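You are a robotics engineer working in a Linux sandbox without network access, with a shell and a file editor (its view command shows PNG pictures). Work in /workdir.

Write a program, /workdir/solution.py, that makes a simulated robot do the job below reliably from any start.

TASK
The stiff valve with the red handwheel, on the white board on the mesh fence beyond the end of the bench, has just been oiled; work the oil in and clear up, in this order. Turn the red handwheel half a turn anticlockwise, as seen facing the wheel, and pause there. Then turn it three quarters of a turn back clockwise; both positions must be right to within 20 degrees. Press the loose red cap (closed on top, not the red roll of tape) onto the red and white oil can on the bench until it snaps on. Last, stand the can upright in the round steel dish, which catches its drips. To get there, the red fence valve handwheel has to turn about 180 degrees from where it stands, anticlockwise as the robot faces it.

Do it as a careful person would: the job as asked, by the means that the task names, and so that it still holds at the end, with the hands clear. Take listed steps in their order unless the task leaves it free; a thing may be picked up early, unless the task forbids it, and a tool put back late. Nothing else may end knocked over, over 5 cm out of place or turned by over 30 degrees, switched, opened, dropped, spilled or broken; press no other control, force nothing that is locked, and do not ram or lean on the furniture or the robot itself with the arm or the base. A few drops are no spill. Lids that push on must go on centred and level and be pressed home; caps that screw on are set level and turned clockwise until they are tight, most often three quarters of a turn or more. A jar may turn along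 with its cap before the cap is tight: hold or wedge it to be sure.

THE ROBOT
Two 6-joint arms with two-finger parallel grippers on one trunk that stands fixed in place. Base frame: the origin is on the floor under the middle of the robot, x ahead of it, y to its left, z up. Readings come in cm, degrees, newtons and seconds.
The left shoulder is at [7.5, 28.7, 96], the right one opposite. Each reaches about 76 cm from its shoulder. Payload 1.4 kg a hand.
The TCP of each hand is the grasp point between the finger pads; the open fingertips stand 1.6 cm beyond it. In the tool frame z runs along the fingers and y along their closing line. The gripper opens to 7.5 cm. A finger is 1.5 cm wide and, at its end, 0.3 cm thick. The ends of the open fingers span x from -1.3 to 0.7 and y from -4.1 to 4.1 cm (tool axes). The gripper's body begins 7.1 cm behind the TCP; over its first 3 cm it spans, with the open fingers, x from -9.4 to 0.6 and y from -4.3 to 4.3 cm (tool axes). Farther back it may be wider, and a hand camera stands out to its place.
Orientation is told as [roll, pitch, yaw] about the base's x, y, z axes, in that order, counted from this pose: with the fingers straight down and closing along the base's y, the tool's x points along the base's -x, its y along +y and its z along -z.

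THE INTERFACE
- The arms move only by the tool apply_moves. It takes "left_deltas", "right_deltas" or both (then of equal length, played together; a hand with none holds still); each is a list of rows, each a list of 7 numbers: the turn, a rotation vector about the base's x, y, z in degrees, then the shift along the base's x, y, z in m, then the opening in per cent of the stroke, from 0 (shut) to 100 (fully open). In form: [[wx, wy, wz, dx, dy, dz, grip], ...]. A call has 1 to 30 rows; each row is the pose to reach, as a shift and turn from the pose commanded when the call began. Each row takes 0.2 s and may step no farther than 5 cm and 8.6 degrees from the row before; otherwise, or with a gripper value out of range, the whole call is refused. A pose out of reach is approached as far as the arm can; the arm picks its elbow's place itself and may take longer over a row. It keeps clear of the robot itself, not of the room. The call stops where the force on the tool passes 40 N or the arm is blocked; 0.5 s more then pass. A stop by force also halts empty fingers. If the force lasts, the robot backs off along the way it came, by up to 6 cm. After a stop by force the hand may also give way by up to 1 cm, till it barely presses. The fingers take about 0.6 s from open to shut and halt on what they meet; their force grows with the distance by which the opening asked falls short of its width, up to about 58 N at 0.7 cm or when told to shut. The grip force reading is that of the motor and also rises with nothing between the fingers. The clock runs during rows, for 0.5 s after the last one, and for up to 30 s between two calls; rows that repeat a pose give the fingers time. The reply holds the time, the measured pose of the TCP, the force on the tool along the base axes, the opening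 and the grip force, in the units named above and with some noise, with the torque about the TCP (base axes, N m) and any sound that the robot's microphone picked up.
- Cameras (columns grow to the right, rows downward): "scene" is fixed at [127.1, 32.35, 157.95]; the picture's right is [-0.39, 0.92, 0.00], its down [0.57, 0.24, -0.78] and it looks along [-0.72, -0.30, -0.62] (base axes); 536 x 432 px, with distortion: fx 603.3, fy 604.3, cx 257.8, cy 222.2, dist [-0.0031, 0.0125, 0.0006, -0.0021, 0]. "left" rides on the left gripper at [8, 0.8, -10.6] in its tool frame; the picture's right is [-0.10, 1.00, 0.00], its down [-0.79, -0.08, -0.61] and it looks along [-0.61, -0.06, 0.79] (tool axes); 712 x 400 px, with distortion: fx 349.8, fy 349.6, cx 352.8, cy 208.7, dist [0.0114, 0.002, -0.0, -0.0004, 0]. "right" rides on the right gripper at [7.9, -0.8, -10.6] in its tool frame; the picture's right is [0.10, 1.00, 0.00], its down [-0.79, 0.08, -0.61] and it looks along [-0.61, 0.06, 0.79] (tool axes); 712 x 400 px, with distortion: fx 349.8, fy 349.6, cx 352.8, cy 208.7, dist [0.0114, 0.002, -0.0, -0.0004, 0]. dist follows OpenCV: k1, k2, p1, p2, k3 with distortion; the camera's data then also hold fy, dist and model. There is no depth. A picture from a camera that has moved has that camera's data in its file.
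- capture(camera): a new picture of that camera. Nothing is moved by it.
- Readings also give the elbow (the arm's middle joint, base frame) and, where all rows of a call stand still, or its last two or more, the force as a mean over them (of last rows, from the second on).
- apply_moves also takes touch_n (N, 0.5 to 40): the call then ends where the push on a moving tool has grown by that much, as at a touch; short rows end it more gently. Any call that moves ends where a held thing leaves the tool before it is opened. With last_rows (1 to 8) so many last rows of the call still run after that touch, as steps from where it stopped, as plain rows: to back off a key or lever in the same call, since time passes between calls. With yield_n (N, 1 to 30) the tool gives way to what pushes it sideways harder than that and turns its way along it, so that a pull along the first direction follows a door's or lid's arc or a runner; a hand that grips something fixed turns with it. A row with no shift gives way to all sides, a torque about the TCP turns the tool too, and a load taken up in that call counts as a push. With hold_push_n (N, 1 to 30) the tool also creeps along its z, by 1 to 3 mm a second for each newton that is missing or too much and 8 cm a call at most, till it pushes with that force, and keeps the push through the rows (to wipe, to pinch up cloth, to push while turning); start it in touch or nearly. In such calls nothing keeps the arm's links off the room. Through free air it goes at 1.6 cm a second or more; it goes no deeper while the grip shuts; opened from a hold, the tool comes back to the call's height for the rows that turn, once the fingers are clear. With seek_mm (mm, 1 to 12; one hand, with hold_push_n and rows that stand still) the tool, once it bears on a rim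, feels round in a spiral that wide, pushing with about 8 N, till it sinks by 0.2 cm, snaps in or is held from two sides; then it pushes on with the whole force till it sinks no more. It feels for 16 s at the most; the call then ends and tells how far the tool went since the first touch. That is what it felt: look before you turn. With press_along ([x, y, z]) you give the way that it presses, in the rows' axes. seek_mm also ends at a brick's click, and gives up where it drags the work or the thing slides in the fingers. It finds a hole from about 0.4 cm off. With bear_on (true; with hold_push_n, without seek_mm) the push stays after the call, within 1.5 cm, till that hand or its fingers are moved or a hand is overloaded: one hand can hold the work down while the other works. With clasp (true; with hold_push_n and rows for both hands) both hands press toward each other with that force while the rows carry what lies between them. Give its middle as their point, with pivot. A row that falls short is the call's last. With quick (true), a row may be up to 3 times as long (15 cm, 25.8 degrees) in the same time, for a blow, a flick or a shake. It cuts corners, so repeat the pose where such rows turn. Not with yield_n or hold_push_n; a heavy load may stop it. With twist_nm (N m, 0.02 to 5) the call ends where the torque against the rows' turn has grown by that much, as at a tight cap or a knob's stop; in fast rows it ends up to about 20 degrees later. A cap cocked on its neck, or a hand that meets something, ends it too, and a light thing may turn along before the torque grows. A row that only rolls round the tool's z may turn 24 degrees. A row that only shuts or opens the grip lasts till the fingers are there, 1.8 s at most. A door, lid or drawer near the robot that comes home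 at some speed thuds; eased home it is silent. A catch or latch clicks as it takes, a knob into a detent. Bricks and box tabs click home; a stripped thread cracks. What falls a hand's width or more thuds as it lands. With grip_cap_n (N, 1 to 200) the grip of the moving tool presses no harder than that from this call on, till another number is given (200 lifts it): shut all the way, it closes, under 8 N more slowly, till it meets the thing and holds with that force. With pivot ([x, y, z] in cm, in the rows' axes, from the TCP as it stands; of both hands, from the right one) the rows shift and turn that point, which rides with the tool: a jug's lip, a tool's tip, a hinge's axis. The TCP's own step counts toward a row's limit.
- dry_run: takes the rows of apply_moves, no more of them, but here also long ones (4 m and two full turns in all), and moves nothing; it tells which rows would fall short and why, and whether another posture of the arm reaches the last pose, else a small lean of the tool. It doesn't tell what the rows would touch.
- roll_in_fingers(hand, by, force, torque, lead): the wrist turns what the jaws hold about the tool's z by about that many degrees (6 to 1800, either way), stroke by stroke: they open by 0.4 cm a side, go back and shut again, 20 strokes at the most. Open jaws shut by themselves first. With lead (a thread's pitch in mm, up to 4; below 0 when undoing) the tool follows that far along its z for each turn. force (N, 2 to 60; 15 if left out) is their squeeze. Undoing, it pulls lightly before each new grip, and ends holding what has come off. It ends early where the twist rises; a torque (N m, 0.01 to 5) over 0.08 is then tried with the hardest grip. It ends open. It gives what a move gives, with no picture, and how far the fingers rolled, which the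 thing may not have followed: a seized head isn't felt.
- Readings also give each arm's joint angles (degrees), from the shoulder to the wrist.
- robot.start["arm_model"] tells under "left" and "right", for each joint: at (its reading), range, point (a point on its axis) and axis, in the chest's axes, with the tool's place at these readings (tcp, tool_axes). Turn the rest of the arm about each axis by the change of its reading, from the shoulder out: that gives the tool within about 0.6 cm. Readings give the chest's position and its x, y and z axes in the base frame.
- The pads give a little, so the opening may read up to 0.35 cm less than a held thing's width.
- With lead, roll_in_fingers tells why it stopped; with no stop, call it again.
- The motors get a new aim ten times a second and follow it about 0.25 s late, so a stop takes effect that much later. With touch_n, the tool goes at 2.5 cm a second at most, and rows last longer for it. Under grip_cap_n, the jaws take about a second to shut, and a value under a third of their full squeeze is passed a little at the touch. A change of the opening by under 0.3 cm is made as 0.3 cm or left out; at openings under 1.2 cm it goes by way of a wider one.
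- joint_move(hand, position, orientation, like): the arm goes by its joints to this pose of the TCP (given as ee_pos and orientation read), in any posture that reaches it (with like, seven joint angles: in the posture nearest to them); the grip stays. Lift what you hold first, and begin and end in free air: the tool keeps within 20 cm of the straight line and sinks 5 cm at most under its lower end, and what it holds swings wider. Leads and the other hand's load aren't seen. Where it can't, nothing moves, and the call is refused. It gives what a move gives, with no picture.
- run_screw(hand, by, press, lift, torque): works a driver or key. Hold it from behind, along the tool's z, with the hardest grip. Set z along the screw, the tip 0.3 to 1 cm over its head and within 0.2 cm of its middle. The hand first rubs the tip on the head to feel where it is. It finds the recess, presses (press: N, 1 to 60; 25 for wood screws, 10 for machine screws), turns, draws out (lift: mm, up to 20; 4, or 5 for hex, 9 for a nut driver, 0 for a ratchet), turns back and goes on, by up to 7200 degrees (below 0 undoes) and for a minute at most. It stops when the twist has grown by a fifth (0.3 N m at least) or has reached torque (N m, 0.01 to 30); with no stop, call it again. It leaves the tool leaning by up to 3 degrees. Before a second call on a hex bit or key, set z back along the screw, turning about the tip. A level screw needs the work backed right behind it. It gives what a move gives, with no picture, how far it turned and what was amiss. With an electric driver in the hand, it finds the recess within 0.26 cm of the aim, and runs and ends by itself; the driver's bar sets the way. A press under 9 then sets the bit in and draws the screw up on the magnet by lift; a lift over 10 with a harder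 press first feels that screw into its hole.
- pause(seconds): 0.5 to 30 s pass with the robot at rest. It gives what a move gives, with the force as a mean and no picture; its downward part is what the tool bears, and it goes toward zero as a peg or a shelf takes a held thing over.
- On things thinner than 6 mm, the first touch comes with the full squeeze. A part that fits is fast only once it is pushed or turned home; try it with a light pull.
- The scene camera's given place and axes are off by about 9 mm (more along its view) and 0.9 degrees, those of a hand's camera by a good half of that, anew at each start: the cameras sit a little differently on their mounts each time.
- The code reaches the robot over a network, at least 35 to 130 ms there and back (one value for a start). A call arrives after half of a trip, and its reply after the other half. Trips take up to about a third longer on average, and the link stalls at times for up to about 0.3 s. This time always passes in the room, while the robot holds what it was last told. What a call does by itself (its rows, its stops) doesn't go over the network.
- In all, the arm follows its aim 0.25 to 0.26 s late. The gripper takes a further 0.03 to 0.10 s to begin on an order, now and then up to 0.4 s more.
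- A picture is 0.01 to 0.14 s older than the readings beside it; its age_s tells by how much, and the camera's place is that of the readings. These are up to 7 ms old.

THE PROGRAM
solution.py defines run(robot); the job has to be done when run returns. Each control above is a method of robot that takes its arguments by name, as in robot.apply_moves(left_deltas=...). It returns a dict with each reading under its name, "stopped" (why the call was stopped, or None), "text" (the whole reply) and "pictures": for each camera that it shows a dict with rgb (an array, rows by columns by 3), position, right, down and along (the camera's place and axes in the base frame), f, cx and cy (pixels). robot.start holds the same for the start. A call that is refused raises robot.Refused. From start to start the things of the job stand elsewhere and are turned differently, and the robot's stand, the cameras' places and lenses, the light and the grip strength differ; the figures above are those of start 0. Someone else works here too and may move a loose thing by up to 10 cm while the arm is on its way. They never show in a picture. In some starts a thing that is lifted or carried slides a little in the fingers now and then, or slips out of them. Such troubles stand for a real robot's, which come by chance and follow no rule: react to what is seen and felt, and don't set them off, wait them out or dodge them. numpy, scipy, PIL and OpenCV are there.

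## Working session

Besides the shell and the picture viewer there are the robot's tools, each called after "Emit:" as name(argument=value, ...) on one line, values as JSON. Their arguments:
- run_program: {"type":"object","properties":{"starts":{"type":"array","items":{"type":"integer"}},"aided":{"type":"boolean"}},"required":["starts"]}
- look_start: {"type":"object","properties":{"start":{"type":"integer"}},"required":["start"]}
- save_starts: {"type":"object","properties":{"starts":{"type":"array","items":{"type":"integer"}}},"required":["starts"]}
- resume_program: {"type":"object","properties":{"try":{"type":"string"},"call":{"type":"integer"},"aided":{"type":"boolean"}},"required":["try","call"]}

Start 0 reads:
time_s: 0.0
left_ee_pos: [26.13, 8.01, 99.24]
left_orientation: [0.4, -0.1, -0.2]
left_contact_force: [-1.3, 0.8, -0.1]
left_torque: [0.02, -0.04, -0.02]
left_grip_width: 7.5
left_grip_force: 0.2
left_joint angles: [42.1, 12.8, 0.0, 87.5, 79.9, 90.3, 41.9]
left_elbow: [11.8, 24.69, 121.68]
right_ee_pos: [28.62, -17.14, 99.29]
right_orientation: [0.4, -0.1, -0.1]
right_contact_force: [0.1, -1.2, 0.0]
right_torque: [-0.04, -0.02, 0.03]
right_grip_width: 7.5
right_grip_force: 0.1
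right_joint angles: [25.2, 5.7, 0.0, 95.7, 78.4, 89.6, 25.3]
right_elbow: [10.2, -28.01, 122.31]
chest position: [0.02, 0.01, 96.0]
chest axes: [[1.0, 0.0, 0.0], [0.0, 1.0, 0.0], [0.0, 0.0, 1.0]]
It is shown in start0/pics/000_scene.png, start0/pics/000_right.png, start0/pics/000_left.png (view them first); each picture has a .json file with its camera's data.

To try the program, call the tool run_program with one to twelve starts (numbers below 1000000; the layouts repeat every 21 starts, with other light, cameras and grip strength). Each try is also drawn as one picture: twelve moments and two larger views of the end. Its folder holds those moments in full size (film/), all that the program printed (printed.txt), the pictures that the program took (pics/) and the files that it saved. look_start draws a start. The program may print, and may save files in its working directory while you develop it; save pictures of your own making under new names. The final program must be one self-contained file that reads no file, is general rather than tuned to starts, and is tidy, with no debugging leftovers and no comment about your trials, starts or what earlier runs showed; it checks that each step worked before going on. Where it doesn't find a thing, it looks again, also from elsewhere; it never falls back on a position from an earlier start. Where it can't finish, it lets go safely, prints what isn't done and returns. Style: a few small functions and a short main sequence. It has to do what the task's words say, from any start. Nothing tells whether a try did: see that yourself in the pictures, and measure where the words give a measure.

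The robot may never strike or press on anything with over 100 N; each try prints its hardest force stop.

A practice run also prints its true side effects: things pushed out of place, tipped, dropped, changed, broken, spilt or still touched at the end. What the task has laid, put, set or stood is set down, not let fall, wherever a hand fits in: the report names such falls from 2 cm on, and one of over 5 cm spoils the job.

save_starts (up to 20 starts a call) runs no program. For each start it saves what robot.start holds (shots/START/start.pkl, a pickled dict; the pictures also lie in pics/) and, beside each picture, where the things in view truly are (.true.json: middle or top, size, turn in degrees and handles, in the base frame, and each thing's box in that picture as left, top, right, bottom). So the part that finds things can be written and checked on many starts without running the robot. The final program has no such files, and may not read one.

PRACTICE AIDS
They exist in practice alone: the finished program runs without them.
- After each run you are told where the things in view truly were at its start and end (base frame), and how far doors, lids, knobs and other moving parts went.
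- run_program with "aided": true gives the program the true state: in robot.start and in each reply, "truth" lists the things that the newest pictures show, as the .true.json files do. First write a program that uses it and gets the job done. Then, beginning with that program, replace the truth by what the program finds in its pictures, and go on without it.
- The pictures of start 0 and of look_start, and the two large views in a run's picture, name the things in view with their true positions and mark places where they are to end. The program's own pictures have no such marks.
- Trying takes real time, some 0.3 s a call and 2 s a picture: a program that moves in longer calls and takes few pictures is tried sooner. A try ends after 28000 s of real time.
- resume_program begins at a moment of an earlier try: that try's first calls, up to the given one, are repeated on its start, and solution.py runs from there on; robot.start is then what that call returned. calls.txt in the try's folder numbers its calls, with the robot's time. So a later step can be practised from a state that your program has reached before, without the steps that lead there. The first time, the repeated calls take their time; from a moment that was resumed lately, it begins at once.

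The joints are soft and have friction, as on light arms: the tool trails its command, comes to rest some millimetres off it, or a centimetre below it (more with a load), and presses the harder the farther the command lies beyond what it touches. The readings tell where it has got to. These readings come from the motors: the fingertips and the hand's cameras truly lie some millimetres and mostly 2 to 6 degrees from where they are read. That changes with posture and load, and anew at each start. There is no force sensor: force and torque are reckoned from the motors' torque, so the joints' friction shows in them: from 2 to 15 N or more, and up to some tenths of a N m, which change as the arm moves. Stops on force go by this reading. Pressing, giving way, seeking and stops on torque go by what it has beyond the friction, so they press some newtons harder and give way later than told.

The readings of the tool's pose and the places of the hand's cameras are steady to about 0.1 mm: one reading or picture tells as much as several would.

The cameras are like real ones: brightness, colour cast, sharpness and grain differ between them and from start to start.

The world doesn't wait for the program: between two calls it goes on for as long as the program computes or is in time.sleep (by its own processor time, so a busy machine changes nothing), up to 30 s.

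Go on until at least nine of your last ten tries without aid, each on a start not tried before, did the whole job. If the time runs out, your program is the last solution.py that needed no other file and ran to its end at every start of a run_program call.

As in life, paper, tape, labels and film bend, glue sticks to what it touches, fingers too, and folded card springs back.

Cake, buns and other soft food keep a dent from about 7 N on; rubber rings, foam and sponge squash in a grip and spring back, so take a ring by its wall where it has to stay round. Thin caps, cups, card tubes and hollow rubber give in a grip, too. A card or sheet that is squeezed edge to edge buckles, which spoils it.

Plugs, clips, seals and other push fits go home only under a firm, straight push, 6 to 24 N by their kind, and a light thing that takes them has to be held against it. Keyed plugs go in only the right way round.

```bash
cd /workdir; ls -laR . | head -50; cat start0/pics/*.json; nproc; python3 -c "import cv2, scipy, numpy; print(cv2.__version__, scipy.__version__, numpy.__version__)"; pip list 2>/dev/null
```

```text
.:
total 16
drwxr-xr-x  4 agent agent 4096 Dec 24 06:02 .
drwxr-xr-x 22 root  root  4096 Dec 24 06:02 ..
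drwxr-xr-x  2 agent agent 4096 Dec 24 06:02 pics
drwxr-xr-x  3 agent agent 4096 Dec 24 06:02 start0

./pics:
total 8
drwxr-xr-x 2 agent agent 4096 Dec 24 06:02 .
drwxr-xr-x 4 agent agent 4096 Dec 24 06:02 ..

./start0:
total 12
drwxr-xr-x 3 agent agent 4096 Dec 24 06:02 .
drwxr-xr-x 4 agent agent 4096 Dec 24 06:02 ..
drwxr-xr-x 2 agent agent 4096 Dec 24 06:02 pics

./start0/pics:
total 1332
drwxr-xr-x 2 agent agent   4096 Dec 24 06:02 .
drwxr-xr-x 3 agent agent   4096 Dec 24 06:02 ..
-rw-r--r-- 1 agent agent    270 Jan  1  1970 000_left.json
-rw-r--r-- 1 agent agent 452877 Jan  1  1970 000_left.png
-rw-r--r-- 1 agent agent    267 Jan  1  1970 000_right.json
-rw-r--r-- 1 agent agent 545430 Jan  1  1970 000_right.png
-rw-r--r-- 1 agent agent    275 Jan  1  1970 000_scene.json
-rw-r--r-- 1 agent agent 336532 Jan  1  1970 000_scene.png
{"position": [18.18, 8.62, 109.77], "right": [0.1022, 0.9947, 0.0062], "down": [0.7863, -0.0846, 0.612], "along": [0.6093, -0.0577, -0.7909], "f": 349.8, "cx": 352.8, "cy": 208.7, "fy": 349.6, "dist": [0.0114, 0.002, -0.0, -0.0004, 0], "model": "radial", "age_s": 0.032}{"position": [20.63, -17.94, 110.03], "right": [-0.0944, 0.9956, 0.0075], "down": [0.7869, 0.07, 0.613], "along": [0.6097, 0.0638, -0.79], "f": 349.8, "cx": 352.8, "cy": 208.7, "fy": 349.6, "dist": [0.0114, 0.002, -0.0, -0.0004, 0], "model": "radial", "age_s": 0.043}{"position": [127.1, 32.35, 157.95], "right": [-0.3891, 0.9212, 0.0], "down": [0.5747, 0.2428, -0.7815], "along": [-0.7199, -0.3041, -0.6239], "f": 603.3, "cx": 257.8, "cy": 222.2, "fy": 604.3, "dist": [-0.0031, 0.0125, 0.0006, -0.0021, 0], "model": "radial", "age_s": 0.018}2
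4.12.0 1.16.1 2.3.5
```

View /workdir/start0/pics/000_scene.png

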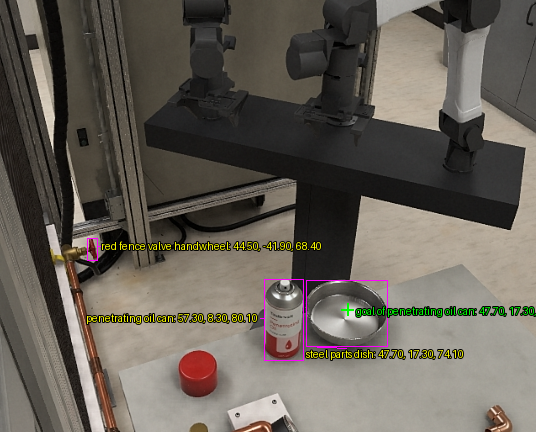

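View /workdir/start0/pics/000_right.png

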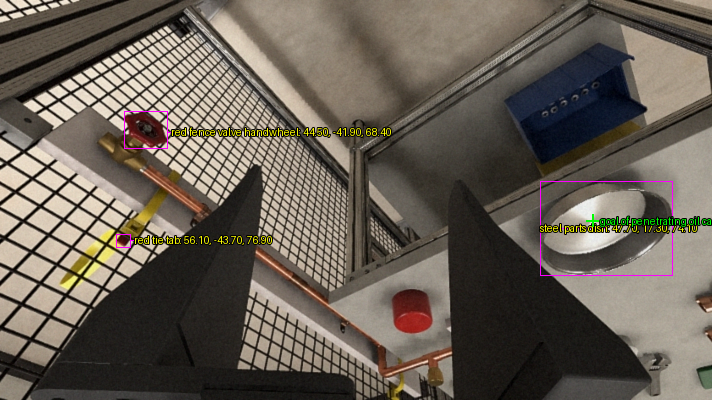

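View /workdir/start0/pics/000_left.png

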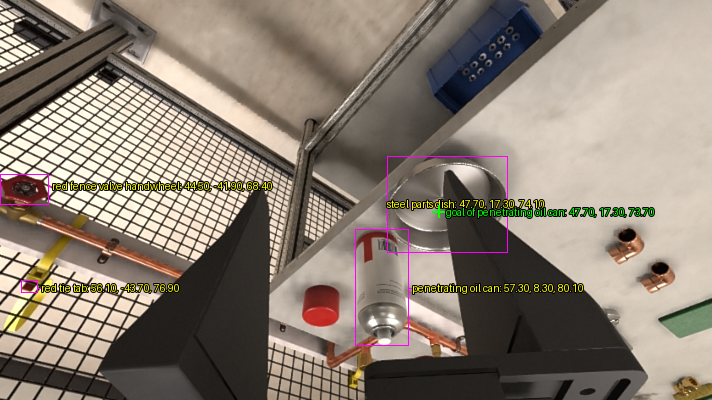

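Emit:
save_starts(starts=[0,1,2,3,4,5,6,7,8,9,10,11,12,13,14,15,16,17,18,19])

```text
shots/0: start.pkl, pics/000_scene.true.json, pics/000_right.true.json, pics/000_left.true.json
shots/1: start.pkl, pics/000_scene.true.json, pics/000_right.true.json, pics/000_left.true.json
shots/2: start.pkl, pics/000_scene.true.json, pics/000_right.true.json, pics/000_left.true.json
shots/3: start.pkl, pics/000_scene.true.json, pics/000_right.true.json, pics/000_left.true.json
shots/4: start.pkl, pics/000_scene.true.json, pics/000_right.true.json, pics/000_left.true.json
shots/5: start.pkl, pics/000_scene.true.json, pics/000_right.true.json, pics/000_left.true.json
shots/6: start.pkl, pics/000_scene.true.json, pics/000_right.true.json, pics/000_left.true.json
shots/7: start.pkl, pics/000_scene.true.json, pics/000_right.true.json, pics/000_left.true.json
shots/8: start.pkl, pics/000_scene.true.json, pics/000_right.true.json, pics/000_left.true.json
shots/9: start.pkl, pics/000_scene.true.json, pics/000_right.true.json, pics/000_left.true.json
shots/10: start.pkl, pics/000_scene.true.json, pics/000_right.true.json, pics/000_left.true.json
shots/11: start.pkl, pics/000_scene.true.json, pics/000_right.true.json, pics/000_left.true.json
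shots/12: start.pkl, pics/000_scene.true.json, pics/000_right.true.json, pics/000_left.true.json
shots/13: start.pkl, pics/000_scene.true.json, pics/000_right.true.json, pics/000_left.true.json
shots/14: start.pkl, pics/000_scene.true.json, pics/000_right.true.json, pics/000_left.true.json
shots/15: start.pkl, pics/000_scene.true.json, pics/000_right.true.json, pics/000_left.true.json
shots/16: start.pkl, pics/000_scene.true.json, pics/000_right.true.json, pics/000_left.true.json
shots/17: start.pkl, pics/000_scene.true.json, pics/000_right.true.json, pics/000_left.true.json
shots/18: start.pkl, pics/000_scene.true.json, pics/000_right.true.json, pics/000_left.true.json
shots/19: start.pkl, pics/000_scene.true.json, pics/000_right.true.json, pics/000_left.true.json
```

Emit:
look_start(start=1)

```text
time_s: 0.0
left_ee_pos: [28.97, 16.37, 99.3]
left_orientation: [-0.7, -0.1, -0.1]
left_contact_force: [-0.1, 1.1, 0.0]
left_torque: [0.01, 0.02, 0.01]
left_grip_width: 7.49
left_grip_force: 0.0
left_joint angles: [26.2, 7.0, 0.0, 94.1, 78.5, 89.4, 26.0]
left_elbow: [10.7, 27.72, 122.19]
right_ee_pos: [26.12, -8.01, 99.32]
right_orientation: [0.1, -0.3, 0.1]
right_contact_force: [0.5, -0.4, -0.1]
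right_torque: [0.01, -0.01, 0.0]
right_grip_width: 7.49
right_grip_force: 0.1
right_joint angles: [42.0, 12.4, 0.0, 87.8, 79.6, 90.2, 41.9]
right_elbow: [11.71, -24.88, 121.8]
chest position: [0.0, -0.02, 96.01]
chest axes: [[1.0, 0.0, 0.0], [0.0, 1.0, 0.0], [0.0, 0.0, 1.0]]
pictures: runs/002_start1/pics/000_scene.png, runs/002_start1/pics/000_right.png, runs/002_start1/pics/000_left.png
```

```bash
cd /workdir; cat shots/0/pics/*.true.json; echo; python3 -c "
import pickle
s=pickle.load(open('shots/0/start.pkl','rb'))
for k,v in s.items():
    if k=='pictures':
        for c,p in v.items(): print(c,{a:(b if a!='rgb' else b.shape) for a,b in p.items()})
    else: print(k,repr(v))
"
```

```text
{"time_s": 0.0, "things": [{"name": "red fence valve handwheel", "centre": [44.5, -41.9, 68.4], "handles": [[44.4, -41.9, 68.4]], "moves": "turns", "axis": [-0.71, 0.71, 0.0], "pivot": [44.4, -41.9, 68.4], "now": 360.0, "shut_open": [0.0, 1440.0], "box": [0, 174, 48, 204]}, {"name": "penetrating oil can", "centre": [57.3, 8.3, 80.1], "size": [6.6, 6.6, 16.2], "yaw": 115.0, "tilt": 0, "foot_top_z": [72.0, 88.1], "box": [355, 229, 408, 345]}, {"name": "steel parts dish", "centre": [47.7, 17.3, 74.1], "size": [15.0, 14.6, 4.2], "yaw": 135.0, "tilt": 0, "foot_top_z": [72.0, 76.2], "box": [387, 156, 507, 252]}, {"name": "red tie tab", "centre": [56.1, -43.7, 76.9], "moves": "turns", "axis": [0.71, 0.71, 0.0], "pivot": [56.0, -43.7, 76.0], "now": -0.0, "shut_open": [0.0, 25.0], "box": [21, 280, 37, 292]}]}{"time_s": 0.0, "things": [{"name": "red fence valve handwheel", "centre": [44.5, -41.9, 68.4], "handles": [[44.4, -41.9, 68.4]], "moves": "turns", "axis": [-0.71, 0.71, 0.0], "pivot": [44.4, -41.9, 68.4], "now": 360.0, "shut_open": [0.0, 1440.0], "box": [124, 111, 167, 148]}, {"name":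 "penetrating oil can", "centre": [57.3, 8.3, 80.1], "size": [6.6, 6.6, 16.2], "yaw": 115.0, "tilt": 0, "foot_top_z": [72.0, 88.1]}, {"name": "steel parts dish", "centre": [47.7, 17.3, 74.1], "size": [15.0, 14.6, 4.2], "yaw": 135.0, "tilt": 0, "foot_top_z": [72.0, 76.2], "box": [540, 181, 672, 275]}, {"name": "red tie tab", "centre": [56.1, -43.7, 76.9], "moves": "turns", "axis": [0.71, 0.71, 0.0], "pivot": [56.0, -43.7, 76.0], "now": -0.0, "shut_open": [0.0, 25.0], "box": [116, 234, 130, 247]}]}{"time_s": 0.0, "things": [{"name": "red fence valve handwheel", "centre": [44.5, -41.9, 68.4], "handles": [[44.4, -41.9, 68.4]], "moves": "turns", "axis": [-0.71, 0.71, 0.0], "pivot": [44.4, -41.9, 68.4], "now": 360.0, "shut_open": [0.0, 1440.0], "box": [87, 238, 97, 260]}, {"name": "penetrating oil can", "centre": [57.3, 8.3, 80.1], "size": [6.6, 6.6, 16.2], "yaw": 115.0, "tilt": 0, "foot_top_z": [72.0, 88.1], "box": [264, 279, 303, 360]}, {"name": "steel parts dish", "centre": [47.7, 17.3, 74.1], "size": [15.0, 14.6, 4.2], "yaw": 135.0, "tilt": 0, "foot_top_z": [72.0, 76.2], "box": [306, 280, 387, 346]}, {"name": "red tie tab", "centre": [56.1, -43.7, 76.9], "moves": "turns", "axis": [0.71, 0.71, 0.0], "pivot": [56.0, -43.7, 76.0], "now": -0.0, "shut_open": [0.0, 25.0]}]}
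stopped None
text 'time_s: 0.0\nleft_ee_pos: [26.13, 8.01, 99.24]\nleft_orientation: [0.4, -0.1, -0.2]\nleft_contact_force: [-1.3, 0.8, -0.1]\nleft_torque: [0.02, -0.04, -0.02]\nleft_grip_width: 7.5\nleft_grip_force: 0.2\nleft_joint angles: [42.1, 12.8, 0.0, 87.5, 79.9, 90.3, 41.9]\nleft_elbow: [11.8, 24.69, 121.68]\nright_ee_pos: [28.62, -17.14, 99.29]\nright_orientation: [0.4, -0.1, -0.1]\nright_contact_force: [0.1, -1.2, 0.0]\nright_torque: [-0.04, -0.02, 0.03]\nright_grip_width: 7.5\nright_grip_force: 0.1\nright_joint angles: [25.2, 5.7, 0.0, 95.7, 78.4, 89.6, 25.3]\nright_elbow: [10.2, -28.01, 122.31]\nchest position: [0.02, 0.01, 96.0]\nchest axes: [[1.0, 0.0, 0.0], [0.0, 1.0, 0.0], [0.0, 0.0, 1.0]]'
time_s 0.0
left_ee_pos [26.13, 8.01, 99.24]
left_orientation [0.4, -0.1, -0.2]
left_contact_force [-1.3, 0.8, -0.1]
left_torque [0.02, -0.04, -0.02]
left_grip_width 7.5
left_grip_force 0.2
left_joint angles [42.1, 12.8, 0.0, 87.5, 79.9, 90.3, 41.9]
left_elbow [11.8, 24.69, 121.68]
right_ee_pos [28.62, -17.14, 99.29]
right_orientation [0.4, -0.1, -0.1]
right_contact_force [0.1, -1.2, 0.0]
right_torque [-0.04, -0.02, 0.03]
right_grip_width 7.5
right_grip_force 0.1
right_joint angles [25.2, 5.7, 0.0, 95.7, 78.4, 89.6, 25.3]
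right_elbow [10.2, -28.01, 122.31]
chest position [0.02, 0.01, 96.0]
chest axes [[1.0, 0.0, 0.0], [0.0, 1.0, 0.0], [0.0, 0.0, 1.0]]
scene {'position': array([127.1 ,  32.35, 157.95]), 'right': array([-0.3891,  0.9212,  0.    ]), 'down': array([ 0.5747,  0.2428, -0.7815]), 'along': array([-0.7199, -0.3041, -0.6239]), 'f': 603.3, 'cx': 257.8, 'cy': 222.2, 'fy': 604.3, 'dist': array([-0.0031,  0.0125,  0.0006, -0.0021,  0.    ]), 'model': 'radial', 'age_s': 0.018, 'rgb': (432, 536, 3)}
right {'position': array([ 20.63, -17.94, 110.03]), 'right': array([-0.0944,  0.9956,  0.0075]), 'down': array([0.7869, 0.07  , 0.613 ]), 'along': array([ 0.6097,  0.0638, -0.79  ]), 'f': 349.8, 'cx': 352.8, 'cy': 208.7, 'fy': 349.6, 'dist': array([ 0.0114,  0.002 , -0.    , -0.0004,  0.    ]), 'model': 'radial', 'age_s': 0.043, 'rgb': (400, 712, 3)}
left {'position': array([ 18.18,   8.62, 109.77]), 'right': array([0.1022, 0.9947, 0.0062]), 'down': array([ 0.7863, -0.0846,  0.612 ]), 'along': array([ 0.6093, -0.0577, -0.7909]), 'f': 349.8, 'cx': 352.8, 'cy': 208.7, 'fy': 349.6, 'dist': array([ 0.0114,  0.002 , -0.    , -0.0004,  0.    ]), 'model': 'radial', 'age_s': 0.032, 'rgb': (400, 712, 3)}
arm_model {'left': {'at': [42.07, 12.82, 0.0, 87.49, 79.88, 90.32, 41.91], 'range': [[-148.0, 173.0], [-88.0, 118.0], [0.0, 0.0], [2.0, 175.0], [-88.0, 88.0], [2.0, 178.0], [-118.0, 118.0]], 'point': [[6.0, 30.0, -4.09], [7.48, 28.66, 0.0], [7.48, 28.66, 0.0], [11.83, 24.73, 25.74], [30.52, 7.86, 27.26], [33.44, 5.23, 19.84], [30.51, 7.9, 16.33]], 'axis': [[0.0, 0.0, -1.0], [0.6701, 0.7423, 0.0], [0.0, 0.0, 0.0], [0.6701, 0.7423, 0.0], [0.6701, 0.7423, 0.0], [0.7423, -0.6701, -0.0034], [-0.0013, -0.0065, 1.0]], 'slides': [False, False, False, False, False, False, False], 'tcp': [26.13, 8.0, 3.22], 'tool_axes':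 [[-1.0, 0.003, -0.0012], [0.0029, 1.0, 0.0065], [0.0013, 0.0065, -1.0]]}, 'right': {'at': [25.23, 5.72, 0.0, 95.66, 78.39, 89.63, 25.31], 'range': [[-148.0, 173.0], [-88.0, 118.0], [0.0, 0.0], [2.0, 175.0], [-88.0, 88.0], [2.0, 178.0], [-118.0, 118.0]], 'point': [[6.0, -30.0, -4.09], [7.81, -29.15, 0.0], [7.81, -29.15, 0.0], [10.19, -28.02, 26.27], [32.99, -17.28, 27.32], [36.59, -15.59, 19.93], [33.02, -17.25, 16.39]], 'axis': [[0.0, 0.0, 1.0], [-0.4262, 0.9046, 0.0], [0.0, 0.0, 0.0], [-0.4262, 0.9046, 0.0], [-0.4262, 0.9046, 0.0], [-0.9046, -0.4262, -0.0041], [0.0009, 0.0077, -1.0]], 'slides': [False, False, False, False, False, False, False], 'tcp': [28.63, -17.14, 3.28], 'tool_axes': [[-1.0, 0.0014, -0.0009], [0.0014, 1.0, 0.0077], [0.0009, 0.0077, -1.0]]}}
```

Emit:
save_starts(starts=[20,21,22,23,24,25,26,27,28,29,30,31,32,33,34,35,36,37,38,39])

```text
shots/20: start.pkl, pics/000_scene.true.json, pics/000_right.true.json, pics/000_left.true.json
shots/21: start.pkl, pics/000_scene.true.json, pics/000_right.true.json, pics/000_left.true.json
shots/22: start.pkl, pics/000_scene.true.json, pics/000_right.true.json, pics/000_left.true.json
shots/23: start.pkl, pics/000_scene.true.json, pics/000_right.true.json, pics/000_left.true.json
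shots/24: start.pkl, pics/000_scene.true.json, pics/000_right.true.json, pics/000_left.true.json
shots/25: start.pkl, pics/000_scene.true.json, pics/000_right.true.json, pics/000_left.true.json
shots/26: start.pkl, pics/000_scene.true.json, pics/000_right.true.json, pics/000_left.true.json
shots/27: start.pkl, pics/000_scene.true.json, pics/000_right.true.json, pics/000_left.true.json
shots/28: start.pkl, pics/000_scene.true.json, pics/000_right.true.json, pics/000_left.true.json
shots/29: start.pkl, pics/000_scene.true.json, pics/000_right.true.json, pics/000_left.true.json
shots/30: start.pkl, pics/000_scene.true.json, pics/000_right.true.json, pics/000_left.true.json
shots/31: start.pkl, pics/000_scene.true.json, pics/000_right.true.json, pics/000_left.true.json
shots/32: start.pkl, pics/000_scene.true.json, pics/000_right.true.json, pics/000_left.true.json
shots/33: start.pkl, pics/000_scene.true.json, pics/000_right.true.json, pics/000_left.true.json
shots/34: start.pkl, pics/000_scene.true.json, pics/000_right.true.json, pics/000_left.true.json
shots/35: start.pkl, pics/000_scene.true.json, pics/000_right.true.json, pics/000_left.true.json
shots/36: start.pkl, pics/000_scene.true.json, pics/000_right.true.json, pics/000_left.true.json
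shots/37: start.pkl, pics/000_scene.true.json, pics/000_right.true.json, pics/000_left.true.json
shots/38: start.pkl, pics/000_scene.true.json, pics/000_right.true.json, pics/000_left.true.json
shots/39: start.pkl, pics/000_scene.true.json, pics/000_right.true.json, pics/000_left.true.json
```

```bash
cd /workdir; mkdir -p tmp; cat > tmp/summ.py <<'E'
import json,pickle,numpy as np,cv2
for s in range(40):
    T={}
    for c in('scene','left','right'):
        for t in json.load(open(f'shots/{s}/pics/000_{c}.true.json'))['things']:
            T.setdefault(t['name'],t)
    st=pickle.load(open(f'shots/{s}/start.pkl','rb'))
    print(s,'L',st['left_ee_pos'],'R',st['right_ee_pos'],'cam',st['pictures']['scene']['position'])
    for n,t in T.items():
        print('    ',n,{k:v for k,v in t.items() if k not in('name','box','moves','handles')})
for c in('scene','left','right'):
  for part in range(2):
    ims=[pickle.load(open(f'shots/{s}/start.pkl','rb'))['pictures'][c]['rgb'].copy() for s in range(12*part,12*part+12)]
    for i,im in enumerate(ims): cv2.putText(im,str(i+12*part),(5,25),0,0.9,(255,255,0),2)
    n=3
    cv2.imwrite(f'tmp/all_{c}{part}.png',np.vstack([np.hstack(ims[i:i+n]) for i in range(0,12,n)])[...,::-1])
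E
python3 tmp/summ.py | head -130
```

```text
0 L [26.13, 8.01, 99.24] R [28.62, -17.14, 99.29] cam [127.1   32.35 157.95]
     red fence valve handwheel {'centre': [44.5, -41.9, 68.4], 'axis': [-0.71, 0.71, 0.0], 'pivot': [44.4, -41.9, 68.4], 'now': 360.0, 'shut_open': [0.0, 1440.0]}
     penetrating oil can {'centre': [57.3, 8.3, 80.1], 'size': [6.6, 6.6, 16.2], 'yaw': 115.0, 'tilt': 0, 'foot_top_z': [72.0, 88.1]}
     steel parts dish {'centre': [47.7, 17.3, 74.1], 'size': [15.0, 14.6, 4.2], 'yaw': 135.0, 'tilt': 0, 'foot_top_z': [72.0, 76.2]}
     red tie tab {'centre': [56.1, -43.7, 76.9], 'axis': [0.71, 0.71, 0.0], 'pivot': [56.0, -43.7, 76.0], 'now': -0.0, 'shut_open': [0.0, 25.0]}
1 L [28.97, 16.37, 99.3] R [26.12, -8.01, 99.32] cam [ 84.01  69.16 183.91]
     red fence valve handwheel {'centre': [44.5, -27.8, 68.4], 'axis': [-0.71, 0.71, 0.0], 'pivot': [44.4, -27.8, 68.4], 'now': 360.0, 'shut_open': [0.0, 1440.0]}
     penetrating oil can {'centre': [64.4, 31.3, 80.1], 'size': [6.6, 6.6, 16.2], 'yaw': -114.0, 'tilt': 0, 'foot_top_z': [72.0, 88.1]}
     steel parts dish {'centre': [45.7, 33.7, 74.1], 'size': [15.0, 14.6, 4.2], 'yaw': -46.0, 'tilt': 0, 'foot_top_z': [72.0, 76.2]}
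     red tie tab {'centre': [56.1, -29.5, 76.9], 'axis': [0.71, 0.71, 0.0], 'pivot': [56.0, -29.5, 76.0], 'now': -0.0, 'shut_open': [0.0, 25.0]}
2 L [30.8, 12.74, 99.34] R [28.91, -16.61, 99.24] cam [ 85.94  30.06 155.64]
     red fence valve handwheel {'centre': [40.9, -38.4, 68.4], 'axis': [-0.71, 0.71, 0.0], 'pivot': [40.9, -38.4, 68.4], 'now': 360.0, 'shut_open': [0.0, 1440.0]}
     penetrating oil can {'centre': [57.2, 11.1, 80.1], 'size': [6.6, 6.6, 16.2], 'yaw': -42.0, 'tilt': 0, 'foot_top_z': [72.0, 88.1]}
     steel parts dish {'centre': [52.8, 28.3, 74.1], 'size': [15.0, 14.6, 4.2], 'yaw': -56.0, 'tilt': 0, 'foot_top_z': [72.0, 76.2]}
     red tie tab {'centre': [52.5, -40.2, 76.9], 'axis': [0.71, 0.71, 0.0], 'pivot': [52.5, -40.1, 76.0], 'now': -0.0, 'shut_open': [0.0, 25.0]}
     lid {'centre': [66.5, 1.4, 74.3], 'size': [6.6, 6.6, 4.6], 'yaw': 135.0, 'tilt': 0, 'foot_top_z': [72.0, 76.5]}
3 L [30.34, 13.56, 99.29] R [30.01, -14.32, 99.31] cam [ 98.48  26.76 146.96]
     red fence valve handwheel {'centre': [44.5, -34.8, 68.4], 'axis': [-0.71, 0.71, 0.0], 'pivot': [44.4, -34.8, 68.4], 'now': 360.0, 'shut_open': [0.0, 1440.0]}
     penetrating oil can {'centre': [60.5, 15.5, 80.1], 'size': [6.6, 6.6, 16.2], 'yaw': -113.0, 'tilt': 0, 'foot_top_z': [72.0, 88.1]}
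     steel parts dish {'centre': [48.2, 31.2, 74.1], 'size': [15.0, 14.6, 4.2], 'yaw': 101.0, 'tilt': 0, 'foot_top_z': [72.0, 76.2]}
     red tie tab {'centre': [56.1, -36.6, 76.9], 'axis': [0.71, 0.71, 0.0], 'pivot': [56.0, -36.6, 76.0], 'now': -0.0, 'shut_open': [0.0, 25.0]}
4 L [29.05, 16.37, 99.26] R [30.25, -13.84, 99.34] cam [ 87.57  49.62 149.5 ]
     red fence valve handwheel {'centre': [44.5, -34.8, 68.4], 'axis': [-0.71, 0.71, 0.0], 'pivot': [44.4, -34.8, 68.4], 'now': 360.0, 'shut_open': [0.0, 1440.0]}
     penetrating oil can {'centre': [65.1, 11.2, 80.1], 'size': [6.6, 6.6, 16.2], 'yaw': 135.0, 'tilt': 0, 'foot_top_z': [72.0, 88.1]}
     steel parts dish {'centre': [53.1, 36.3, 74.1], 'size': [15.0, 14.6, 4.2], 'yaw': -22.0, 'tilt': 0, 'foot_top_z': [72.0, 76.2]}
     red tie tab {'centre': [56.1, -36.6, 76.9], 'axis': [0.71, 0.71, 0.0], 'pivot': [56.0, -36.6, 76.0], 'now': -0.0, 'shut_open': [0.0, 25.0]}
5 L [28.68, 16.87, 102.41] R [26.8, -4.66, 99.32] cam [ 48.92  71.65 154.5 ]
     red fence valve handwheel {'centre': [44.5, -27.8, 68.4], 'axis': [-0.71, 0.71, 0.0], 'pivot': [44.4, -27.8, 68.4], 'now': 360.0, 'shut_open': [0.0, 1440.0]}
     penetrating oil can {'centre': [62.3, 26.4, 80.1], 'size': [6.6, 6.6, 16.2], 'yaw': -33.0, 'tilt': 0, 'foot_top_z': [72.0, 88.1]}
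     steel parts dish {'centre': [51.9, 43.6, 74.1], 'size': [15.0, 14.6, 4.2], 'yaw': -104.0, 'tilt': 0, 'foot_top_z': [72.0, 76.2]}
     red tie tab {'centre': [56.1, -29.5, 76.9], 'axis': [0.71, 0.71, 0.0], 'pivot': [56.0, -29.5, 76.0], 'now': -0.0, 'shut_open': [0.0, 25.0]}
6 L [30.2, 13.81, 99.31] R [30.71, -12.72, 99.29] cam [ 78.73  39.51 148.76]
     red fence valve handwheel {'centre': [40.9, -31.3, 68.4], 'axis': [-0.71, 0.71, 0.0], 'pivot': [40.9, -31.3, 68.4], 'now': 360.0, 'shut_open': [0.0, 1440.0]}
     penetrating oil can {'centre': [60.5, 15.8, 80.1], 'size': [6.6, 6.6, 16.2], 'yaw': 135.0, 'tilt': 0, 'foot_top_z': [72.0, 88.1]}
     steel parts dish {'centre': [48.8, 25.9, 74.1], 'size': [15.0, 14.6, 4.2], 'yaw': -50.0, 'tilt': 0, 'foot_top_z': [72.0, 76.2]}
     red tie tab {'centre': [52.5, -33.1, 76.9], 'axis': [0.71, 0.71, 0.0], 'pivot': [52.5, -33.1, 76.0], 'now': -0.0, 'shut_open': [0.0, 25.0]}
     lid {'centre': [66.5, 8.5, 74.3], 'size': [6.6, 6.6, 4.6], 'yaw': 135.0, 'tilt': 0, 'foot_top_z': [72.0, 76.5]}
7 L [32.91, 21.59, 99.21] R [25.72, -8.94, 99.31] cam [ 86.76  39.92 153.59]
     red fence valve handwheel {'centre': [44.5, -27.8, 68.4], 'axis': [-0.71, 0.71, 0.0], 'pivot': [44.4, -27.8, 68.4], 'now': 360.0, 'shut_open': [0.0, 1440.0]}
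     penetrating oil can {'centre': [60.7, 22.6, 80.1], 'size': [6.6, 6.6, 16.2], 'yaw': 130.0, 'tilt': 0, 'foot_top_z': [72.0, 88.1]}
     steel parts dish {'centre': [50.7, 36.3, 74.1], 'size': [15.0, 14.6, 4.2], 'yaw': -117.0, 'tilt': 0, 'foot_top_z': [72.0, 76.2]}
     red tie tab {'centre': [56.1, -29.5, 76.9], 'axis': [0.71, 0.71, 0.0], 'pivot': [56.0, -29.5, 76.0], 'now': -0.0, 'shut_open': [0.0, 25.0]}
8 L [31.88, 23.63, 101.29] R [26.74, -6.09, 99.3] cam [104.24  46.41 136.18]
     red fence valve handwheel {'centre': [44.5, -27.8, 68.4], 'axis': [-0.71, 0.71, 0.0], 'pivot': [44.4, -27.8, 68.4], 'now': 360.0, 'shut_open': [0.0, 1440.0]}
     penetrating oil can {'centre': [63.3, 24.8, 80.1], 'size': [6.6, 6.6, 16.2], 'yaw': -87.0, 'tilt': 0, 'foot_top_z': [72.0, 88.1]}
     steel parts dish {'centre': [57.1, 37.6, 74.1], 'size': [15.0, 14.6, 4.2], 'yaw': -45.0, 'tilt': 0, 'foot_top_z': [72.0, 76.2]}
     red tie tab {'centre': [56.1, -29.5, 76.9], 'axis': [0.71, 0.71, 0.0], 'pivot': [56.0, -29.5, 76.0], 'now': -0.0, 'shut_open': [0.0, 25.0]}
9 L [29.37, 15.76, 101.43] R [31.14, -11.95, 99.48] cam [ 82.71  49.72 143.06]
     red fence valve handwheel {'centre': [40.9, -38.4, 68.4], 'axis': [-0.71, 0.71, 0.0], 'pivot': [40.9, -38.4, 68.4], 'now': 360.0, 'shut_open': [0.0, 1440.0]}
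     penetrating oil can {'centre': [53.0, 16.8, 80.1], 'size': [6.6, 6.6, 16.2], 'yaw': 142.0, 'tilt': 0, 'foot_top_z': [72.0, 88.1]}
     steel parts dish {'centre': [46.2, 30.4, 74.1], 'size': [15.0, 14.6, 4.2], 'yaw': 36.0, 'tilt': 0, 'foot_top_z': [72.0, 76.2]}
     red tie tab {'centre': [52.5, -40.2, 76.9], 'axis': [0.71, 0.71, 0.0], 'pivot': [52.5, -40.1, 76.0], 'now': -0.0, 'shut_open': [0.0, 25.0]}
10 L [29.28, 15.88, 99.3] R [25.71, -8.39, 101.8] cam [ 98.6   47.57 142.55]
     red fence valve handwheel {'centre': [40.9, -31.3, 68.4], 'axis': [-0.71, 0.71, 0.0], 'pivot': [40.9, -31.3, 68.4], 'now': 360.0, 'shut_open': [0.0, 1440.0]}
     penetrating oil can {'centre': [48.8, 20.8, 80.1], 'size': [6.6, 6.6, 16.2], 'yaw': -46.0, 'tilt': 0, 'foot_top_z': [72.0, 88.1]}
     steel parts dish {'centre': [49.6, 41.6, 74.1], 'size': [15.0, 14.6, 4.2], 'yaw': -78.0, 'tilt': 0, 'foot_top_z': [72.0, 76.2]}
     red tie tab {'centre': [52.5, -33.1, 76.9], 'axis': [0.71, 0.71, 0.0], 'pivot': [52.5, -33.1, 76.0], 'now': -0.0, 'shut_open': [0.0, 25.0]}
11 L [25.69, 8.95, 102.84] R [26.2, -7.79, 99.26] cam [ 37.2   78.57 138.1 ]
     red fence valve handwheel {'centre': [44.5, -34.8, 68.4], 'axis': [-0.71, 0.71, 0.0], 'pivot': [44.4, -34.8, 68.4], 'now': 360.0, 'shut_open': [0.0, 1440.0]}
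     penetrating oil can {'centre': [64.4, 12.0, 80.1], 'size': [6.6, 6.6, 16.2], 'yaw': 135.0, 'tilt': 0, 'foot_top_z': [72.0, 88.1]}
     steel parts dish {'centre': [54.6, 35.8, 74.1], 'size': [15.0, 14.6, 4.2], 'yaw': -113.0, 'tilt': 0, 'foot_top_z': [72.0, 76.2]}
12 L [31.38, 11.0, 99.35] R [24.66, -11.35, 102.36] cam [126.01  43.84 175.48]
     red fence valve handwheel {'centre': [40.9, -38.4, 68.4], 'axis': [-0.71, 0.71, 0.0], 'pivot': [40.9, -38.4, 68.4], 'now': 360.0, 'shut_open': [0.0, 1440.0]}
     penetrating oil can {'centre': [60.2, 13.1, 80.1], 'size': [6.6, 6.6, 16.2], 'yaw': -5.0, 'tilt': 0, 'foot_top_z': [72.0, 88.1]}
     steel parts dish {'centre': [62.5, 32.0, 74.1], 'size': [15.0, 14.6, 4.2], 'yaw': 121.0, 'tilt': 0, 'foot_top_z': [72.0, 76.2]}
     lid {'centre': [66.5, 1.4, 74.3], 'size': [6.6, 6.6, 4.6], 'yaw': 135.0, 'tilt': 0, 'foot_top_z': [72.0, 76.5]}
13 L [31.26, 11.96, 99.32] R [29.92, -14.67, 99.26] cam [ 90.39  78.78 167.17]
     red fence valve handwheel {'centre': [40.9, -38.4, 68.4], 'axis': [-0.71, 0.71, 0.0], 'pivot': [40.9, -38.4, 68.4], 'now': 360.0, 'shut_open': [0.0, 1440.0]}
     penetrating oil can {'centre': [57.0, 19.2, 80.1], 'size': [6.6, 6.6, 16.2], 'yaw': -151.0, 'tilt': 0, 'foot_top_z': [72.0, 88.1]}
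     steel parts dish {'centre': [47.0, 32.2, 74.1], 'size': [15.0, 14.6, 4.2], 'yaw': 61.0, 'tilt': 0, 'foot_top_z': [72.0, 76.2]}
     red tie tab {'centre': [52.5, -40.2, 76.9], 'axis': [0.71, 0.71, 0.0], 'pivot': [52.5, -40.1, 76.0], 'now': -0.0, 'shut_open': [0.0, 25.0]}
     lid {'centre': [66.5, 1.4, 74.3], 'size': [6.6, 6.6, 4.6], 'yaw': 135.0, 'tilt': 0, 'foot_top_z': [72.0, 76.5]}
14 L [30.68, 12.45, 99.33] R [31.03, -12.68, 99.31] cam [ 81.19  39.16 153.18]
     red fence valve handwheel {'centre': [40.9, -31.3, 68.4], 'axis': [-0.71, 0.71, 0.0], 'pivot': [40.9, -31.3, 68.4], 'now': 360.0, 'shut_open': [0.0, 1440.0]}
     penetrating oil can {'centre': [61.2, 15.2, 80.1], 'size': [6.6, 6.6, 16.2], 'yaw': 135.0, 'tilt': 0, 'foot_top_z': [72.0, 88.1]}
     steel parts dish {'centre': [50.3, 29.9, 74.1], 'size': [15.0, 14.6, 4.2], 'yaw': -27.0, 'tilt': 0, 'foot_top_z': [72.0, 76.2]}
     red tie tab {'centre': [52.5, -33.1, 76.9], 'axis': [0.71, 0.71, 0.0], 'pivot': [52.5, -33.1, 76.0], 'now': -0.0, 'shut_open': [0.0, 25.0]}
     lid {'centre': [66.5, 8.5, 74.3], 'size': [6.6, 6.6, 4.6], 'yaw': 135.0, 'tilt': 0, 'foot_top_z': [72.0, 76.5]}
15 L [30.51, 13.08, 99.28] R [26.01, -8.51, 99.27] cam [ 94.61  25.97 163.21]
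     red fence valve handwheel {'centre': [44.5, -34.8, 68.4], 'axis': [-0.71, 0.71, 0.0], 'pivot': [44.4, -34.8, 68.4], 'now': 360.0, 'shut_open': [0.0, 1440.0]}
     penetrating oil can {'centre': [57.6, 21.8, 80.1], 'size': [6.6, 6.6, 16.2], 'yaw': -131.0, 'tilt': 0, 'foot_top_z': [72.0, 88.1]}
     steel parts dish {'centre': [62.7, 36.3, 74.1], 'size': [15.0, 14.6, 4.2], 'yaw': -140.0, 'tilt': 0, 'foot_top_z': [72.0, 76.2]}
16 L [30.3, 13.77, 99.36] R [26.03, -8.37, 99.3] cam [-23.85  69.19 170.94]
     red fence valve handwheel {'centre': [44.5, -34.8, 68.4], 'axis': [-0.71, 0.71, 0.0], 'pivot': [44.4, -34.8, 68.4], 'now': 360.0, 'shut_open': [0.0, 1440.0]}
     penetrating oil can {'centre': [56.6, 13.6, 80.1], 'size': [6.6, 6.6, 16.2], 'yaw': -127.0, 'tilt': 0, 'foot_top_z': [72.0, 88.1]}
     steel parts dish {'centre': [53.3, 34.4, 74.1], 'size': [15.0, 14.6, 4.2], 'yaw': 135.0, 'tilt': 0, 'foot_top_z': [72.0, 76.2]}
17 L [25.09, 10.55, 102.47] R [25.74, -47.17, 98.95] cam [ 90.01  14.62 161.71]
     red fence valve handwheel {'centre': [48.0, -38.4, 68.4], 'axis': [-0.71, 0.71, 0.0], 'pivot': [48.0, -38.4, 68.4], 'now': 360.0, 'shut_open': [0.0, 1440.0]}
     penetrating oil can {'centre': [65.3, 12.0, 80.1], 'size': [6.6, 6.6, 16.2], 'yaw': -120.0, 'tilt': 0, 'foot_top_z': [72.0, 88.1]}
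     steel parts dish {'centre': [51.7, 26.8, 74.1], 'size': [15.0, 14.6, 4.2], 'yaw': 63.0, 'tilt': 0, 'foot_top_z': [72.0, 76.2]}
     red tie tab {'centre': [59.6, -40.2, 76.9], 'axis': [0.71, 0.71, 0.0], 'pivot': [59.6, -40.1, 76.0], 'now': -0.0, 'shut_open': [0.0, 25.0]}
18 L [25.59, 9.28, 103.01] R [31.15, -12.2, 99.3] cam [104.57  45.47 134.54]
     red fence valve handwheel {'centre': [48.0, -38.4, 68.4], 'axis': [-0.71, 0.71, 0.0], 'pivot': [48.0, -38.4, 68.4], 'now': 360.0, 'shut_open': [0.0, 1440.0]}
     penetrating oil can {'centre': [62.4, 16.1, 80.1], 'size': [6.6, 6.6, 16.2], 'yaw': 161.0, 'tilt': 0, 'foot_top_z': [72.0, 88.1]}
     steel parts dish {'centre': [54.0, 31.7, 74.1], 'size': [15.0, 14.6, 4.2], 'yaw': -2.0, 'tilt': 0, 'foot_top_z': [72.0, 76.2]}
19 L [32.63, 21.93, 99.28] R [26.49, -6.65, 99.3] cam [ 68.36  64.22 137.57]
     red fence valve handwheel {'centre': [40.9, -31.3, 68.4], 'axis': [-0.71, 0.71, 0.0], 'pivot': [40.9, -31.3, 68.4], 'now': 360.0, 'shut_open': [0.0, 1440.0]}
     penetrating oil can {'centre': [60.0, 20.1, 80.1], 'size': [6.6, 6.6, 16.2], 'yaw': 127.0, 'tilt': 0, 'foot_top_z': [72.0, 88.1]}
     steel parts dish {'centre': [43.6, 31.6, 74.1], 'size': [15.0, 14.6, 4.2], 'yaw': 178.0, 'tilt': 0, 'foot_top_z': [72.0, 76.2]}
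     red tie tab {'centre': [52.5, -33.1, 76.9], 'axis': [0.71, 0.71, 0.0], 'pivot': [52.5, -33.1, 76.0], 'now': -0.0, 'shut_open': [0.0, 25.0]}
     lid {'centre': [66.5, 8.5, 74.3], 'size': [6.6, 6.6, 4.6], 'yaw': 135.0, 'tilt': 0, 'foot_top_z': [72.0, 76.5]}
20 L [31.29, 11.26, 99.32] R [31.08, -12.5, 99.36] cam [ 98.79  48.49 139.59]
     red fence valve handwheel {'centre': [44.5, -34.8, 68.4], 'axis': [-0.71, 0.71, 0.0], 'pivot': [44.4, -34.8, 68.4], 'now': 360.0, 'shut_open': [0.0, 1440.0]}
     penetrating oil can {'centre': [64.4, 11.9, 80.1], 'size': [6.6, 6.6, 16.2], 'yaw': 135.0, 'tilt': 0, 'foot_top_z': [72.0, 88.1]}
     steel parts dish {'centre': [57.7, 33.4, 74.1], 'size': [15.0, 14.6, 4.2], 'yaw': 125.0, 'tilt': 0, 'foot_top_z': [72.0, 76.2]}
     red tie tab {'centre': [56.1, -36.6, 76.9], 'axis': [0.71, 0.71, 0.0], 'pivot': [56.0, -36.6, 76.0], 'now': -0.0, 'shut_open': [0.0, 25.0]}
21 L [26.13, 7.63, 99.32] R [32.04, -22.96, 99.29] cam [ 60.19  51.55 146.37]
     red fence valve handwheel {'centre': [44.5, -41.9, 68.4], 'axis': [-0.71, 0.71, 0.0], 'pivot': [44.4, -41.9, 68.4], 'now': 360.0, 'shut_open': [0.0, 1440.0]}
     penetrating oil can {'centre': [57.3, 8.3, 80.1], 'size': [6.6, 6.6, 16.2], 'yaw': 115.0, 'tilt': 0, 'foot_top_z': [72.0, 88.1]}
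     steel parts dish {'centre': [47.7, 17.3, 74.1], 'size': [15.0, 14.6, 4.2], 'yaw': 135.0, 'tilt': 0, 'foot_top_z': [72.0, 76.2]}
     red tie tab {'centre': [56.1, -43.7, 76.9], 'axis': [0.71, 0.71, 0.0], 'pivot': [56.0, -43.7, 76.0], 'now': -0.0, 'shut_open': [0.0, 25.0]}
22 L [30.75, 24.68, 99.31] R [26.96, -3.46, 99.34] cam [ 98.15  52.61 132.37]
     red fence valve handwheel {'centre': [44.5, -27.8, 68.4], 'axis': [-0.71, 0.71, 0.0], 'pivot': [44.4, -27.8, 68.4], 'now': 360.0, 'shut_open': [0.0, 1440.0]}
     penetrating oil can {'centre': [64.4, 31.3, 80.1], 'size': [6.6, 6.6, 16.2], 'yaw': -114.0, 'tilt': 0, 'foot_top_z': [72.0, 88.1]}
     steel parts dish {'centre': [45.8, 33.7, 74.1], 'size': [15.0, 14.6, 4.2], 'yaw': -46.0, 'tilt': 0, 'foot_top_z': [72.0, 76.2]}
     red tie tab {'centre': [56.1, -29.5, 76.9], 'axis': [0.71, 0.71, 0.0], 'pivot': [56.0, -29.5, 76.0], 'now': -0.0, 'shut_open': [0.0, 25.0]}
23 L [26.3, 7.67, 99.3] R [29.17, -15.98, 99.26] cam [ 79.55  37.5  156.03]
     red fence valve handwheel {'centre': [40.9, -38.4, 68.4], 'axis': [-0.71, 0.71, 0.0], 'pivot': [40.9, -38.4, 68.4], 'now': 360.0, 'shut_open': [0.0, 1440.0]}
     penetrating oil can {'centre': [57.2, 11.1, 80.1], 'size': [6.6, 6.6, 16.2], 'yaw': -42.0, 'tilt': 0, 'foot_top_z': [72.0, 88.1]}
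     steel parts dish {'centre': [52.8, 28.3, 74.1], 'size': [15.0, 14.6, 4.2], 'yaw': -56.0, 'tilt': 0, 'foot_top_z': [72.0, 76.2]}
     red tie tab {'centre': [52.5, -40.2, 76.9], 'axis': [0.71, 0.71, 0.0], 'pivot': [52.5, -40.1, 76.0], 'now': -0.0, 'shut_open': [0.0, 25.0]}
24 L [30.89, 12.8, 99.3] R [30.21, -13.94, 99.31] cam [ 50.83  66.24 146.71]
     red fence valve handwheel {'centre': [44.5, -34.8, 68.4], 'axis': [-0.71, 0.71, 0.0], 'pivot': [44.4, -34.8, 68.4], 'now': 360.0, 'shut_open': [0.0, 1440.0]}
     penetrating oil can {'centre': [60.5, 15.5, 80.1], 'size': [6.6, 6.6, 16.2], 'yaw': -113.0, 'tilt': 0, 'foot_top_z': [72.0, 88.1]}
     steel parts dish {'centre': [48.2, 31.2, 74.1], 'size': [15.0, 14.6, 4.2], 'yaw': 101.0, 'tilt': 0, 'foot_top_z': [72.0, 76.2]}
     red tie tab {'centre': [56.1, -36.6, 76.9], 'axis': [0.71, 0.71, 0.0], 'pivot': [56.0, -36.6, 76.0], 'now': -0.0, 'shut_open': [0.0, 25.0]}
25 L [25.65, 9.21, 99.22] R [29.58, -15.17, 99.29] cam [ 79.08  62.05 144.57]
     red fence valve handwheel {'centre': [44.5, -34.8, 68.4], 'axis': [-0.71, 0.71, 0.0], 'pivot': [44.4, -34.8, 68.4], 'now': 360.0, 'shut_open': [0.0, 1440.0]}
     penetrating oil can {'centre': [65.1, 11.2, 80.1], 'size': [6.6, 6.6, 16.2], 'yaw': 135.0, 'tilt': 0, 'foot_top_z': [72.0, 88.1]}
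     steel parts dish {'centre': [53.1, 36.3, 74.1], 'size': [15.0, 14.6, 4.2], 'yaw': -22.0, 'tilt': 0, 'foot_top_z': [72.0, 76.2]}Exception ignored on flushing sys.stdout:
BrokenPipeError: [Errno 32] Broken pipe
```

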